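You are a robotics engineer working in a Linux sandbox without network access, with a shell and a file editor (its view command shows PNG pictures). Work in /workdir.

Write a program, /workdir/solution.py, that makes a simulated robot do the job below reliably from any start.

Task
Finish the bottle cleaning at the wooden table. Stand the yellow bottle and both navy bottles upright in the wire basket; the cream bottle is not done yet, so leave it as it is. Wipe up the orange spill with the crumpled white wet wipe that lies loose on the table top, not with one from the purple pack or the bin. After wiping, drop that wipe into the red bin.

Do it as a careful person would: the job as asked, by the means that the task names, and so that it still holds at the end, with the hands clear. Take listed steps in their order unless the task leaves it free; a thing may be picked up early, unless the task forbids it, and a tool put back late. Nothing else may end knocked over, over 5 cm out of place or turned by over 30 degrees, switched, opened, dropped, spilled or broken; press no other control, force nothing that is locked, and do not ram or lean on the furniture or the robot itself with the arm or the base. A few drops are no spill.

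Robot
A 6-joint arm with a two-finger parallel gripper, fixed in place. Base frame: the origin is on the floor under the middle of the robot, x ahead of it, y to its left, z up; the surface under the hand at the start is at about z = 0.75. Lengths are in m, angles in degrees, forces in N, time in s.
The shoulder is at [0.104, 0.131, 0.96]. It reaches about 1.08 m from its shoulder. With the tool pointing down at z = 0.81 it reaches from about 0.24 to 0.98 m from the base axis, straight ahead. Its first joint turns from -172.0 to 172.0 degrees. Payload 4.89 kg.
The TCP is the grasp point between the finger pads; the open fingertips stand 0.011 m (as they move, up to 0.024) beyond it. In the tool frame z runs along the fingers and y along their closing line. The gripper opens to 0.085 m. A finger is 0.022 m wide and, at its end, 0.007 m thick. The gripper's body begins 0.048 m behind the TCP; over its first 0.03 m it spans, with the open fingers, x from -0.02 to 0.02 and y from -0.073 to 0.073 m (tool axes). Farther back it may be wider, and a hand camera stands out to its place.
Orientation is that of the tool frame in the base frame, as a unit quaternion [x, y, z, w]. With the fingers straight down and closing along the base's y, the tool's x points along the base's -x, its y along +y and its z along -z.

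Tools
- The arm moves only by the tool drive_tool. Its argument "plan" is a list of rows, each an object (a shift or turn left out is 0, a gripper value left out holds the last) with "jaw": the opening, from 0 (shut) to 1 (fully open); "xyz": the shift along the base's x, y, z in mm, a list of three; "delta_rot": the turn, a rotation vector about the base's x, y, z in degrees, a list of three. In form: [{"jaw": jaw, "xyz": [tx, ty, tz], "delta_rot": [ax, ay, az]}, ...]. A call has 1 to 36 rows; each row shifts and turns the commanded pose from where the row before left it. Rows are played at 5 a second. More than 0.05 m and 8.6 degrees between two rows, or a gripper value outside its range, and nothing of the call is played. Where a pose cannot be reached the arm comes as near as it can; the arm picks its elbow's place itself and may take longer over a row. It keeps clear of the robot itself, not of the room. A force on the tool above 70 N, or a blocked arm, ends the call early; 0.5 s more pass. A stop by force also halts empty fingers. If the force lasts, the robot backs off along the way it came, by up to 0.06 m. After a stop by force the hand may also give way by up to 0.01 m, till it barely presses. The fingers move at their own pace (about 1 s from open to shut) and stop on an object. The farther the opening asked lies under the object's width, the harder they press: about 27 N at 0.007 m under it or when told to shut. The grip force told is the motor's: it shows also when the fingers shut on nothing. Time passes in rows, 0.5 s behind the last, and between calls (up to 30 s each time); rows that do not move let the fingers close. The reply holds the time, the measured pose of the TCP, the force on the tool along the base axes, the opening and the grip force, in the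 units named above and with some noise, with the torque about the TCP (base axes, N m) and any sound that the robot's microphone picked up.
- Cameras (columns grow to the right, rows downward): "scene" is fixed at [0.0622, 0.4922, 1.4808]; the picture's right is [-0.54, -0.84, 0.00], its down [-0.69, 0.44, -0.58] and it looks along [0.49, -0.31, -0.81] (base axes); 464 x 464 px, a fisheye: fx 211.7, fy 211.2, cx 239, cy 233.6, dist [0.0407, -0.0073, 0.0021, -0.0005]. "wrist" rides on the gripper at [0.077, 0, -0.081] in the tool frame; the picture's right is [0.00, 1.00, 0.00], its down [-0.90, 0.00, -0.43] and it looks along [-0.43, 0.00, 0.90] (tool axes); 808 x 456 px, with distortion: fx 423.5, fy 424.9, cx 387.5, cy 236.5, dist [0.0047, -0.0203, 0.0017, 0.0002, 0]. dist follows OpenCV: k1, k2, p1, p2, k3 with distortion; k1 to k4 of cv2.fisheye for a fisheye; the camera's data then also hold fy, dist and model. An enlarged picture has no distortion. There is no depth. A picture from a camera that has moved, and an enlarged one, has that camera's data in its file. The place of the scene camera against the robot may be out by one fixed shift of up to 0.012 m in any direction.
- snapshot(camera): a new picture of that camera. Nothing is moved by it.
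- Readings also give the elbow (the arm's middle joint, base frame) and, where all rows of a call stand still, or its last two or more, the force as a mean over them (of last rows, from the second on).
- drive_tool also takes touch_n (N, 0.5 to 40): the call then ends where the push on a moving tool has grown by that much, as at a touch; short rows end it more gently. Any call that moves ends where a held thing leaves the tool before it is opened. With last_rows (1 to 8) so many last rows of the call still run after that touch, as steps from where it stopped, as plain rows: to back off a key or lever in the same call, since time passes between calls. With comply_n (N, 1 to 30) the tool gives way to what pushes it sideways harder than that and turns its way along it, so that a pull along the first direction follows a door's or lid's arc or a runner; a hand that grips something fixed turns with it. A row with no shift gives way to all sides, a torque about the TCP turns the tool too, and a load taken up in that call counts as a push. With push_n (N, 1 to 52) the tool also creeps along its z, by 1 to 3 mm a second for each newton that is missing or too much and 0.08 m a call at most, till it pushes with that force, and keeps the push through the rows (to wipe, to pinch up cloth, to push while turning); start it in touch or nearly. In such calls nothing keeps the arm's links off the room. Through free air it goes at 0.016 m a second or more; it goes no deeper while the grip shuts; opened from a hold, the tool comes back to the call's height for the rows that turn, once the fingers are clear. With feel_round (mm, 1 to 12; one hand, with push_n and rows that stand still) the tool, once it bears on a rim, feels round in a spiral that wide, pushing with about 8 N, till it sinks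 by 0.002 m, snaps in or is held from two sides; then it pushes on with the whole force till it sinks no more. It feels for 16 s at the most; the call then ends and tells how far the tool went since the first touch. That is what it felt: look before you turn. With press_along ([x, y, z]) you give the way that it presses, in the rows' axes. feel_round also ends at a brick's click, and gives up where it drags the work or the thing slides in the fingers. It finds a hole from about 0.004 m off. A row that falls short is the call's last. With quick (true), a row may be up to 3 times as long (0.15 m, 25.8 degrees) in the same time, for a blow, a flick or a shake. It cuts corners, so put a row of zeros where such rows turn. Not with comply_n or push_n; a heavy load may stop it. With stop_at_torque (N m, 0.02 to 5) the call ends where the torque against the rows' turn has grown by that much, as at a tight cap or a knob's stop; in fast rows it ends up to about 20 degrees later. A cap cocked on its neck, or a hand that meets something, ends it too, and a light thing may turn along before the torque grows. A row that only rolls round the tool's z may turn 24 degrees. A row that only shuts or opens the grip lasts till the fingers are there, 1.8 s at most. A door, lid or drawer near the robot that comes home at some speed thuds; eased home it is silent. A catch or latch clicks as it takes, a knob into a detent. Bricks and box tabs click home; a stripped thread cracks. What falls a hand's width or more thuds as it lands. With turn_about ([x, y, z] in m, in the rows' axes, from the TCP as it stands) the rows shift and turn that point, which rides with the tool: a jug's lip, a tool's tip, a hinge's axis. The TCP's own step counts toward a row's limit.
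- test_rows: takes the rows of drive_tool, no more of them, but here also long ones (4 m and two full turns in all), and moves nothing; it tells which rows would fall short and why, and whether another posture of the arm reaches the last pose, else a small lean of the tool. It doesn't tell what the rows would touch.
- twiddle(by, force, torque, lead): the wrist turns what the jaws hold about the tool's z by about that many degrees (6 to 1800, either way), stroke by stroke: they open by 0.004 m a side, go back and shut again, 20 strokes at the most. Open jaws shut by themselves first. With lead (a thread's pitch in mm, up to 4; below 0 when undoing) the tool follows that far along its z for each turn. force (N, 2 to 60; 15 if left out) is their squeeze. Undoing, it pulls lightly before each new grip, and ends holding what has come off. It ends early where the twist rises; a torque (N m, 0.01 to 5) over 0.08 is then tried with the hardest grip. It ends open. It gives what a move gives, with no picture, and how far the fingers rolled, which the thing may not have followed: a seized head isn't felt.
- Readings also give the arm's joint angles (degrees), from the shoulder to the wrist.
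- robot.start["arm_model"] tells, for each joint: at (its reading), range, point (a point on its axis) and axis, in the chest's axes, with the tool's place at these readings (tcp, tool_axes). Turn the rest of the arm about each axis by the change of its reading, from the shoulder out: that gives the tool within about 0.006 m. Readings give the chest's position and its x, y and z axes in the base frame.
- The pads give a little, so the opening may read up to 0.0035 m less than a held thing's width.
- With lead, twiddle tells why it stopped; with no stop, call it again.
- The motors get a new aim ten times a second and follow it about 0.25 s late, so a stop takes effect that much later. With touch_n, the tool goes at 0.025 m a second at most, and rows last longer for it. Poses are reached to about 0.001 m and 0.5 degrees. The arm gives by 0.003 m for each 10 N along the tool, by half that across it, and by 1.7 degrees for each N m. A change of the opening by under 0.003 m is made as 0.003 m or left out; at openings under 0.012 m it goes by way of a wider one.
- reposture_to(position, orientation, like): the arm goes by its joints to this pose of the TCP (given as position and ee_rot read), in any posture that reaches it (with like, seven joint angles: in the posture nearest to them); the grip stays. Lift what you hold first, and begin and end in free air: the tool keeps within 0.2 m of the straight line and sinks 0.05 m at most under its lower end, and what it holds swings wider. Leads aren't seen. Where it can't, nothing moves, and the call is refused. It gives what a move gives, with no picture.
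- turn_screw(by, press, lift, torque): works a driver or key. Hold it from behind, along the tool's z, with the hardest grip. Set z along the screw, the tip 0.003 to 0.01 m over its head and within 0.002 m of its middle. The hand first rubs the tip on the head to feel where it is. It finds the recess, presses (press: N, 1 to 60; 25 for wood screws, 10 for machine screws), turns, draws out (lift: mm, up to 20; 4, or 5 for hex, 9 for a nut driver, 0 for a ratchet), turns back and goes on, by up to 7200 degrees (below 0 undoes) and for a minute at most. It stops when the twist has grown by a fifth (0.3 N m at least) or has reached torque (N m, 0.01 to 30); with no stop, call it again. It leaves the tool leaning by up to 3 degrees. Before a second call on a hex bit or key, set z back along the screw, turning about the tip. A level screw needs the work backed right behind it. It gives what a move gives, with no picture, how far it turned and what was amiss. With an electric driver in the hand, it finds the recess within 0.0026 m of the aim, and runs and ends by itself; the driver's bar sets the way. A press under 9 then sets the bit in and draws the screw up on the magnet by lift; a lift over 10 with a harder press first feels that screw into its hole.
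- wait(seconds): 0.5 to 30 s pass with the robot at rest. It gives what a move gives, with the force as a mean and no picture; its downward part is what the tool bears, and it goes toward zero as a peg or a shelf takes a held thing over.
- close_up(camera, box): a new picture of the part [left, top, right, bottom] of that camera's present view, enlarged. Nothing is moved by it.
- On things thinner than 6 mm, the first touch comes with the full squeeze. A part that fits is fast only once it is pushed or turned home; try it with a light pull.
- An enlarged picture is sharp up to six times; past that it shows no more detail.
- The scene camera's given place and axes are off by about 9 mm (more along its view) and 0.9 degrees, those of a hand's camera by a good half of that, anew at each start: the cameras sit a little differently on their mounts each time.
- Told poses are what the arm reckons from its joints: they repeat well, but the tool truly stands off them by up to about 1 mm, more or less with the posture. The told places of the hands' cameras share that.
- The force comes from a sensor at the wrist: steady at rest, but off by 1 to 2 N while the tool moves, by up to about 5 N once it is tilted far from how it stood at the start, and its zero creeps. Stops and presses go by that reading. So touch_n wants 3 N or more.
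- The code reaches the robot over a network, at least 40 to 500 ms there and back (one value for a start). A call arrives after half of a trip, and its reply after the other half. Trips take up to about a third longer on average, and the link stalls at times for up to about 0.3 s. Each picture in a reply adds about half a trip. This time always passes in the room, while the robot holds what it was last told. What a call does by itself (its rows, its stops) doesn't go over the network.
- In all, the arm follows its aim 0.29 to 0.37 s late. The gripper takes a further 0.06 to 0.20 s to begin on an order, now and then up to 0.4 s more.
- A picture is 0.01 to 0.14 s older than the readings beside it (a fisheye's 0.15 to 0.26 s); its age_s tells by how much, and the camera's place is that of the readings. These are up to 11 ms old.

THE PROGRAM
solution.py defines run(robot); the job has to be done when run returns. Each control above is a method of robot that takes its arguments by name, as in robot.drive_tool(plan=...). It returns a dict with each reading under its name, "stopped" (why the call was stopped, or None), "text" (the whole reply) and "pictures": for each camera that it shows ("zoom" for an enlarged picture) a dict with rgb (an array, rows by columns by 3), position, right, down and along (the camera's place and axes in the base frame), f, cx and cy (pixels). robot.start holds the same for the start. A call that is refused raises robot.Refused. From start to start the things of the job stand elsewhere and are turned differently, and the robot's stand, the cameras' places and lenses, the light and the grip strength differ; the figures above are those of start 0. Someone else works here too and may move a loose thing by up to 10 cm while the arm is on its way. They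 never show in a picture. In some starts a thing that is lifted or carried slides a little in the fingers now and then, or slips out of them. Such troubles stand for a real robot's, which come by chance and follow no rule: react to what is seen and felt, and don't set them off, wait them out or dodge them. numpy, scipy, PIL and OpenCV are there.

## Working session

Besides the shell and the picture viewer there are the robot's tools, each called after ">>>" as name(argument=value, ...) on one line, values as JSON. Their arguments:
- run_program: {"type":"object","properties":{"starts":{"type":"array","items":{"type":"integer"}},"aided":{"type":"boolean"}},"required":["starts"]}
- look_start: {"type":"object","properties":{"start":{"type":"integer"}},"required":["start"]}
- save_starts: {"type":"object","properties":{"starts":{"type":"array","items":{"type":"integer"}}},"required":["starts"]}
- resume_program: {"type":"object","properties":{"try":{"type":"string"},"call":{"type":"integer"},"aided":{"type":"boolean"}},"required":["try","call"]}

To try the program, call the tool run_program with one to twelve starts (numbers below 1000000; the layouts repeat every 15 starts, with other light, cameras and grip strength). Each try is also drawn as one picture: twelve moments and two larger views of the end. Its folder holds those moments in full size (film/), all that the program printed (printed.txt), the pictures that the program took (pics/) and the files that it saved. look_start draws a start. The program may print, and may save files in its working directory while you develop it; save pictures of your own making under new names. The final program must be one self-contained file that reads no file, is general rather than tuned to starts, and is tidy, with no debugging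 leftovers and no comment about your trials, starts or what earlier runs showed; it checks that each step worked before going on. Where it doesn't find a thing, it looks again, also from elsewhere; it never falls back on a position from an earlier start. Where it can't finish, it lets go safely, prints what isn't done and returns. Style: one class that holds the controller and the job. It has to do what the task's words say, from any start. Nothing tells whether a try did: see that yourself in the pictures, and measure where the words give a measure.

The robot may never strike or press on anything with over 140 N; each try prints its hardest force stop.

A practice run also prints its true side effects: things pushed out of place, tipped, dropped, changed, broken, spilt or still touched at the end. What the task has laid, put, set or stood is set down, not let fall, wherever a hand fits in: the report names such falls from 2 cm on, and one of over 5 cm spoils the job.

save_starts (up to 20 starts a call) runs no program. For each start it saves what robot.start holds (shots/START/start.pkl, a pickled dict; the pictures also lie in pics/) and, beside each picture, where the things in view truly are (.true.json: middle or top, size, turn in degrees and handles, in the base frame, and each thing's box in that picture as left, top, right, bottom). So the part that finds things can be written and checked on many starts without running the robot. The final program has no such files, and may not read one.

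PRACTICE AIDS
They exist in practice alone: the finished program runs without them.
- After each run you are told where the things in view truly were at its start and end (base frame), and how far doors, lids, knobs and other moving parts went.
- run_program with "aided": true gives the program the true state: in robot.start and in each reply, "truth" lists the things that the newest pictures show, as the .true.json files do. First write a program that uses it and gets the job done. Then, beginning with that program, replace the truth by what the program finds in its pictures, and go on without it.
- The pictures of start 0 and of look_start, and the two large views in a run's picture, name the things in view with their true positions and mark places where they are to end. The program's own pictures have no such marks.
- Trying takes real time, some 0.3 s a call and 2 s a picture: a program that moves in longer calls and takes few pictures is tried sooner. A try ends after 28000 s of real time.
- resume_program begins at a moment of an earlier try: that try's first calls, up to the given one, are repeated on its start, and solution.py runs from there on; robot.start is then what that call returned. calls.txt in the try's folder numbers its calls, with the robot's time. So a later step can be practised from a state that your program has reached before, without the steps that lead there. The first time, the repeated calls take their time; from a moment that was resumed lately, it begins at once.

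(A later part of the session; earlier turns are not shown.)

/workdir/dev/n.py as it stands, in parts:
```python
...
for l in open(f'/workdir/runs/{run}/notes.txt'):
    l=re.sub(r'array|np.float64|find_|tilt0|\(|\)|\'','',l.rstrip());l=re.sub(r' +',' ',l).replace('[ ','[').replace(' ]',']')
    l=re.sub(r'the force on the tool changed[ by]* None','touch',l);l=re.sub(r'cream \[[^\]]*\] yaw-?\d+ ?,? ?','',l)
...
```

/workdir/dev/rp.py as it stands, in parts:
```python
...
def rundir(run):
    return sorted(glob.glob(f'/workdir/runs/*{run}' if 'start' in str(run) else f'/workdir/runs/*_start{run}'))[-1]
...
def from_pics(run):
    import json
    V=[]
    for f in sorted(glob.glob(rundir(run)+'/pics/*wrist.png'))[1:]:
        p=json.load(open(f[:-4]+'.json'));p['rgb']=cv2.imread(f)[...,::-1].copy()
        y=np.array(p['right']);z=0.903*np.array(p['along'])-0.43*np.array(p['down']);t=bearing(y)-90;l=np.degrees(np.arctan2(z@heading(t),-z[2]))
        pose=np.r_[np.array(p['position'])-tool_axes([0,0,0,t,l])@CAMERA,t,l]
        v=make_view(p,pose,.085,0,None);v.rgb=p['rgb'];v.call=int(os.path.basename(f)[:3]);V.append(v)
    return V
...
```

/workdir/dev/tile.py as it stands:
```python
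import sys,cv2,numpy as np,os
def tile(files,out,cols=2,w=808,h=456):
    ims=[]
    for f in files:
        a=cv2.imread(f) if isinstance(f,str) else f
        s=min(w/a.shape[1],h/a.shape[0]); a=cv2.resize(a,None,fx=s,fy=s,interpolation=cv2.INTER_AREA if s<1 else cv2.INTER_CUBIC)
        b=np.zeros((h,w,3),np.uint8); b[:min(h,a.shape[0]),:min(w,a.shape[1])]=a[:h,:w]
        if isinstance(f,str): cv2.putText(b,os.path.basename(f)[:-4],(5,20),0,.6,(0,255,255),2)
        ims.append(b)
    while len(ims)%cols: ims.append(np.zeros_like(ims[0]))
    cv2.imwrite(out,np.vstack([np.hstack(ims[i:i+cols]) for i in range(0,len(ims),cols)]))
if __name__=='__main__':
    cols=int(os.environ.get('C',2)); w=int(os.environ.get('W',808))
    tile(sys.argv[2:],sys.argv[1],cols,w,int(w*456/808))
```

View /workdir/runs/020_start74/film.png

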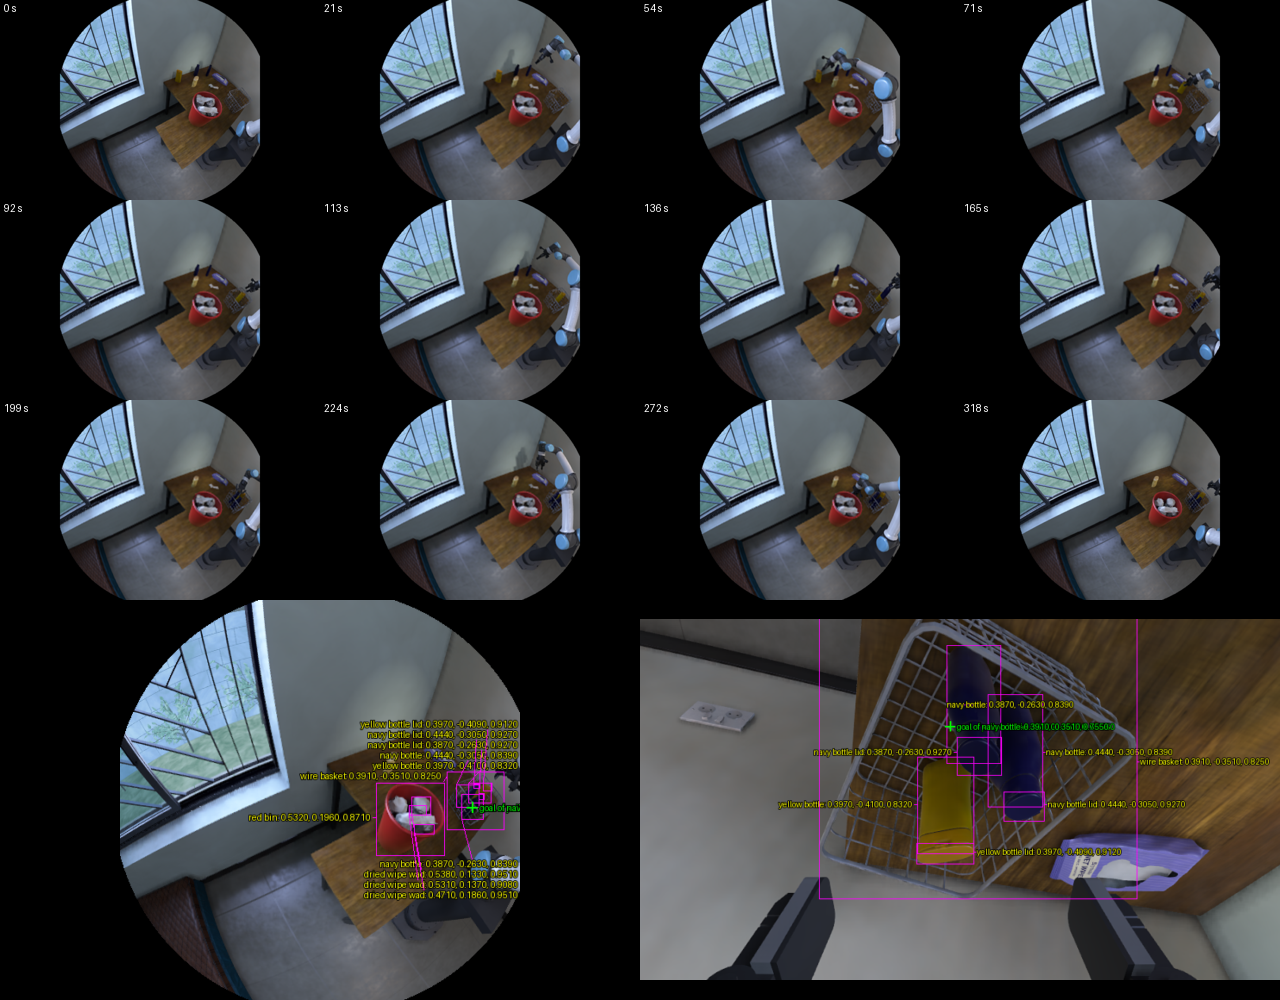

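```bash
cd /workdir/dev; cat > binzoom.py <<'E'
from rp import *
ims=[]
for run in sys.argv[1:]:
    fs=sorted(glob.glob(rundir(run)+'/pics/*wrist.png'))
    a,b=(cv2.imread(f) for f in fs[-4:-2])
    red=(b[...,2].astype(int)>2*b[...,1].astype(int)+10).astype(np.uint8)
    red=cv2.morphologyEx(red,cv2.MORPH_OPEN,np.ones((5,5),np.uint8))
    (x,y),r=cv2.minEnclosingCircle(max(cv2.findContours(red,0,2)[0],key=len))
    pair=[cv2.resize((255*(cv2.getRectSubPix(i,(int(1.5*r),int(1.5*r)),(x,y))/255.)**.6).astype(np.uint8),(290,290),interpolation=cv2.INTER_CUBIC) for i in (a,b)]
    im=np.hstack(pair).copy();cv2.putText(im,run[-3:].lstrip('t'),(3,22),0,.8,(0,255,255),2);ims.append(im)
tile(ims,'a.png',3,580,290)
E
python3 binzoom.py $(ls ../runs | grep ^020 | grep -v 71) && echo ok
```

```text
ok
```

View /workdir/dev/a.png

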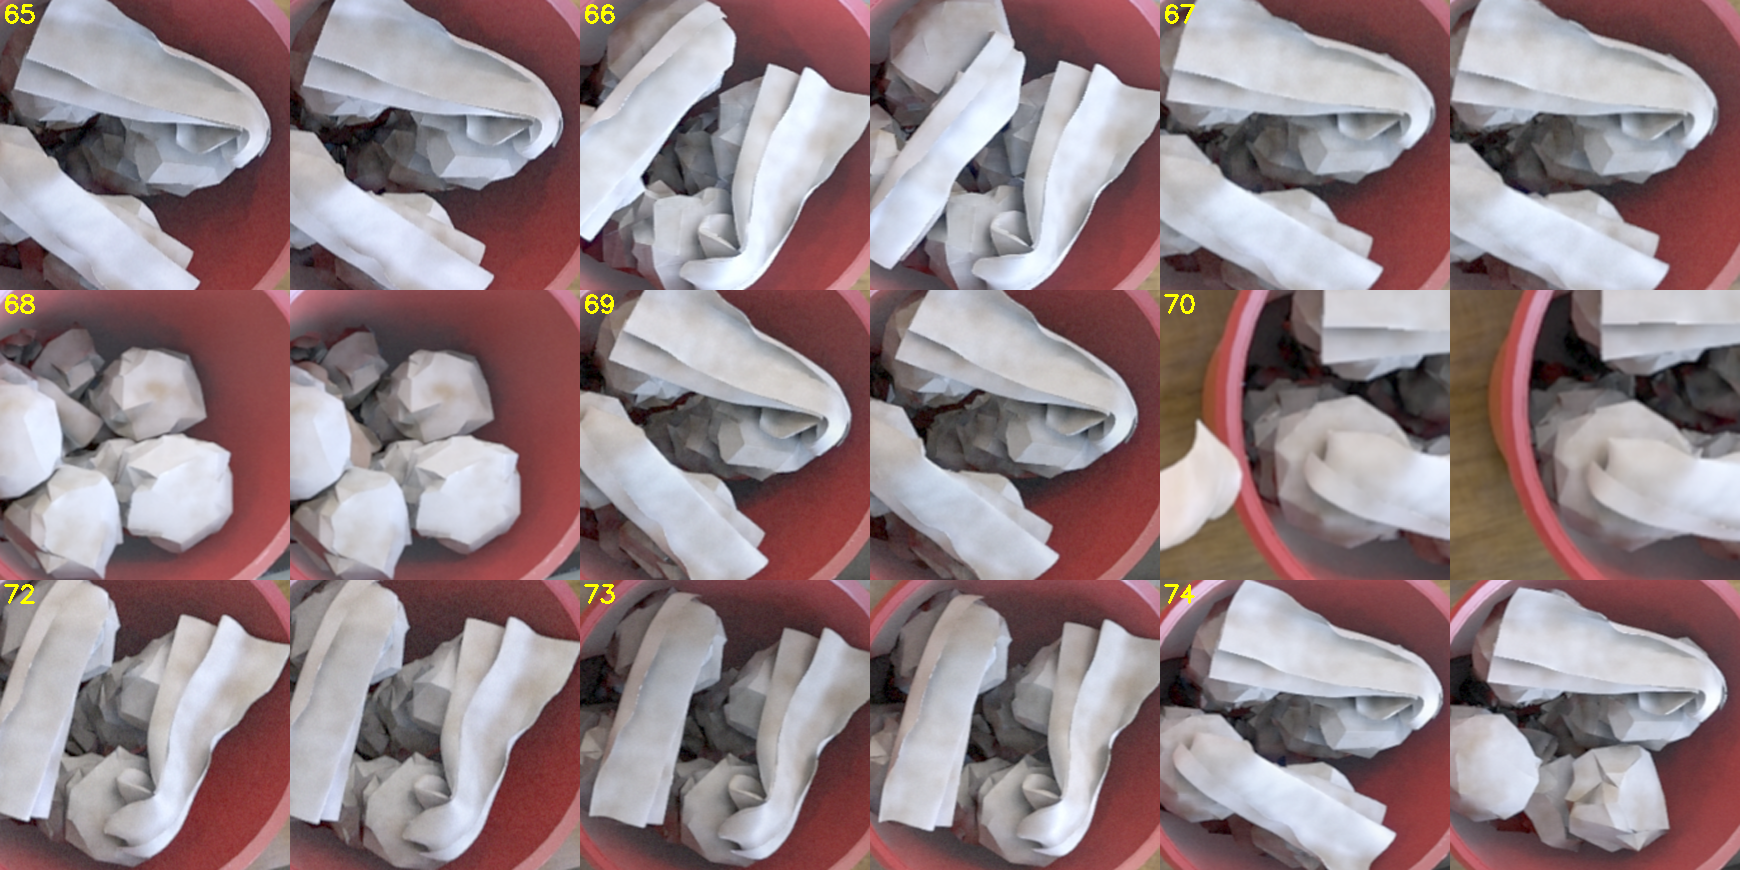

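```bash
cd /workdir
for n in 66 71 72 73; do echo == $n; grep -A2 'left the tool' runs/020_start$n/notes.txt | grep -v PRINT | sed 's/np.float64//g; s/array//g; s/  */ /g' | cut -c1-250; done
```

```text
== 66
call 78 t 184.6 row 5: the held thing left the tool; th None [0.9501, -0.2534, 0.9505] [3.4, 4.3, 2.9]
[99 226s] find_things (True, 9, ['cream [ 0.869 -0.054 0.817] yaw90 tilt0', 'navy [ 0.356 -0.429 0.836] yaw-56 tilt0', 'yellow [ 0.419 -0.265 0.83 ] yaw57 tilt0', 'navy [ 1.036 -0.257 0.836] yaw-15 tilt0'], ([ 0.384, -0.346, 54.938]), ([0.476, 0.153]
== 71
call 82 t 237.6 row 6: the held thing left the tool; th None [0.4806, -0.0971, 1.0421] [3.3, 0.6, 0.7]
[102 285s] find_things (True, 9, ['cream [ 0.914 -0.097 0.817] yaw92 tilt0', 'yellow [ 0.381 -0.389 0.83 ] yaw43 tilt0', 'navy [ 0.442 -0.261 0.836] yaw-43 tilt0', 'navy [ 0.604 -0.066 0.772] yaw110 tilt91'], ([ 0.384, -0.329, 63. ]), ([0.528, 0.229]
--
call 136 t 391.2 row 10: the held thing left the tool; t thud [0.383, -0.096, 1.112] [-0.2, 0.6, -1.6]
[155 437s] find_things (True, 9, ['cream [ 0.914 -0.097 0.817] yaw92 tilt0', 'yellow [ 0.381 -0.39 0.83 ] yaw43 tilt0', 'navy [ 0.442 -0.262 0.836] yaw-44 tilt0', 'navy [ 0.382 -0.097 0.836] yaw82 tilt0'], ([ 0.384, -0.329, 62.812]), ([0.528, 0.228])
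== 72
call 51 t 113.0 row 12: the held thing left the tool; t None [0.7323, -0.1346, 0.931] [0.2, 0.0, -0.2]
[72 150s] find_things (True, 9, ['navy [ 0.936 -0.225 0.836] yaw96 tilt0', 'cream [ 0.87 -0.032 0.817] yaw93 tilt0', 'navy [ 0.456 -0.339 0.836] yaw-25 tilt0', 'yellow [ 0.752 -0.208 0.77 ] yaw150 tilt92'], ([ 0.454, -0.427, 74.25 ]), ([0.445, 0.127]
== 73
call 51 t 113.1 row 9: the held thing left the tool; th None [0.8327, -0.3307, 0.9499] [-0.5, -1.4, 1.8]
[71 150s] find_things (True, 9, ['yellow [ 1.007 -0.092 0.83 ] yaw107 tilt0', 'cream [ 0.818 -0.175 0.817] yaw90 tilt0', 'navy [ 0.371 -0.482 0.836] yaw48 tilt0', 'navy [ 0.89 -0.272 0.772] yaw153 tilt90'], ([ 0.323, -0.488, 77.25 ]), ([0.432, 0.078]
```

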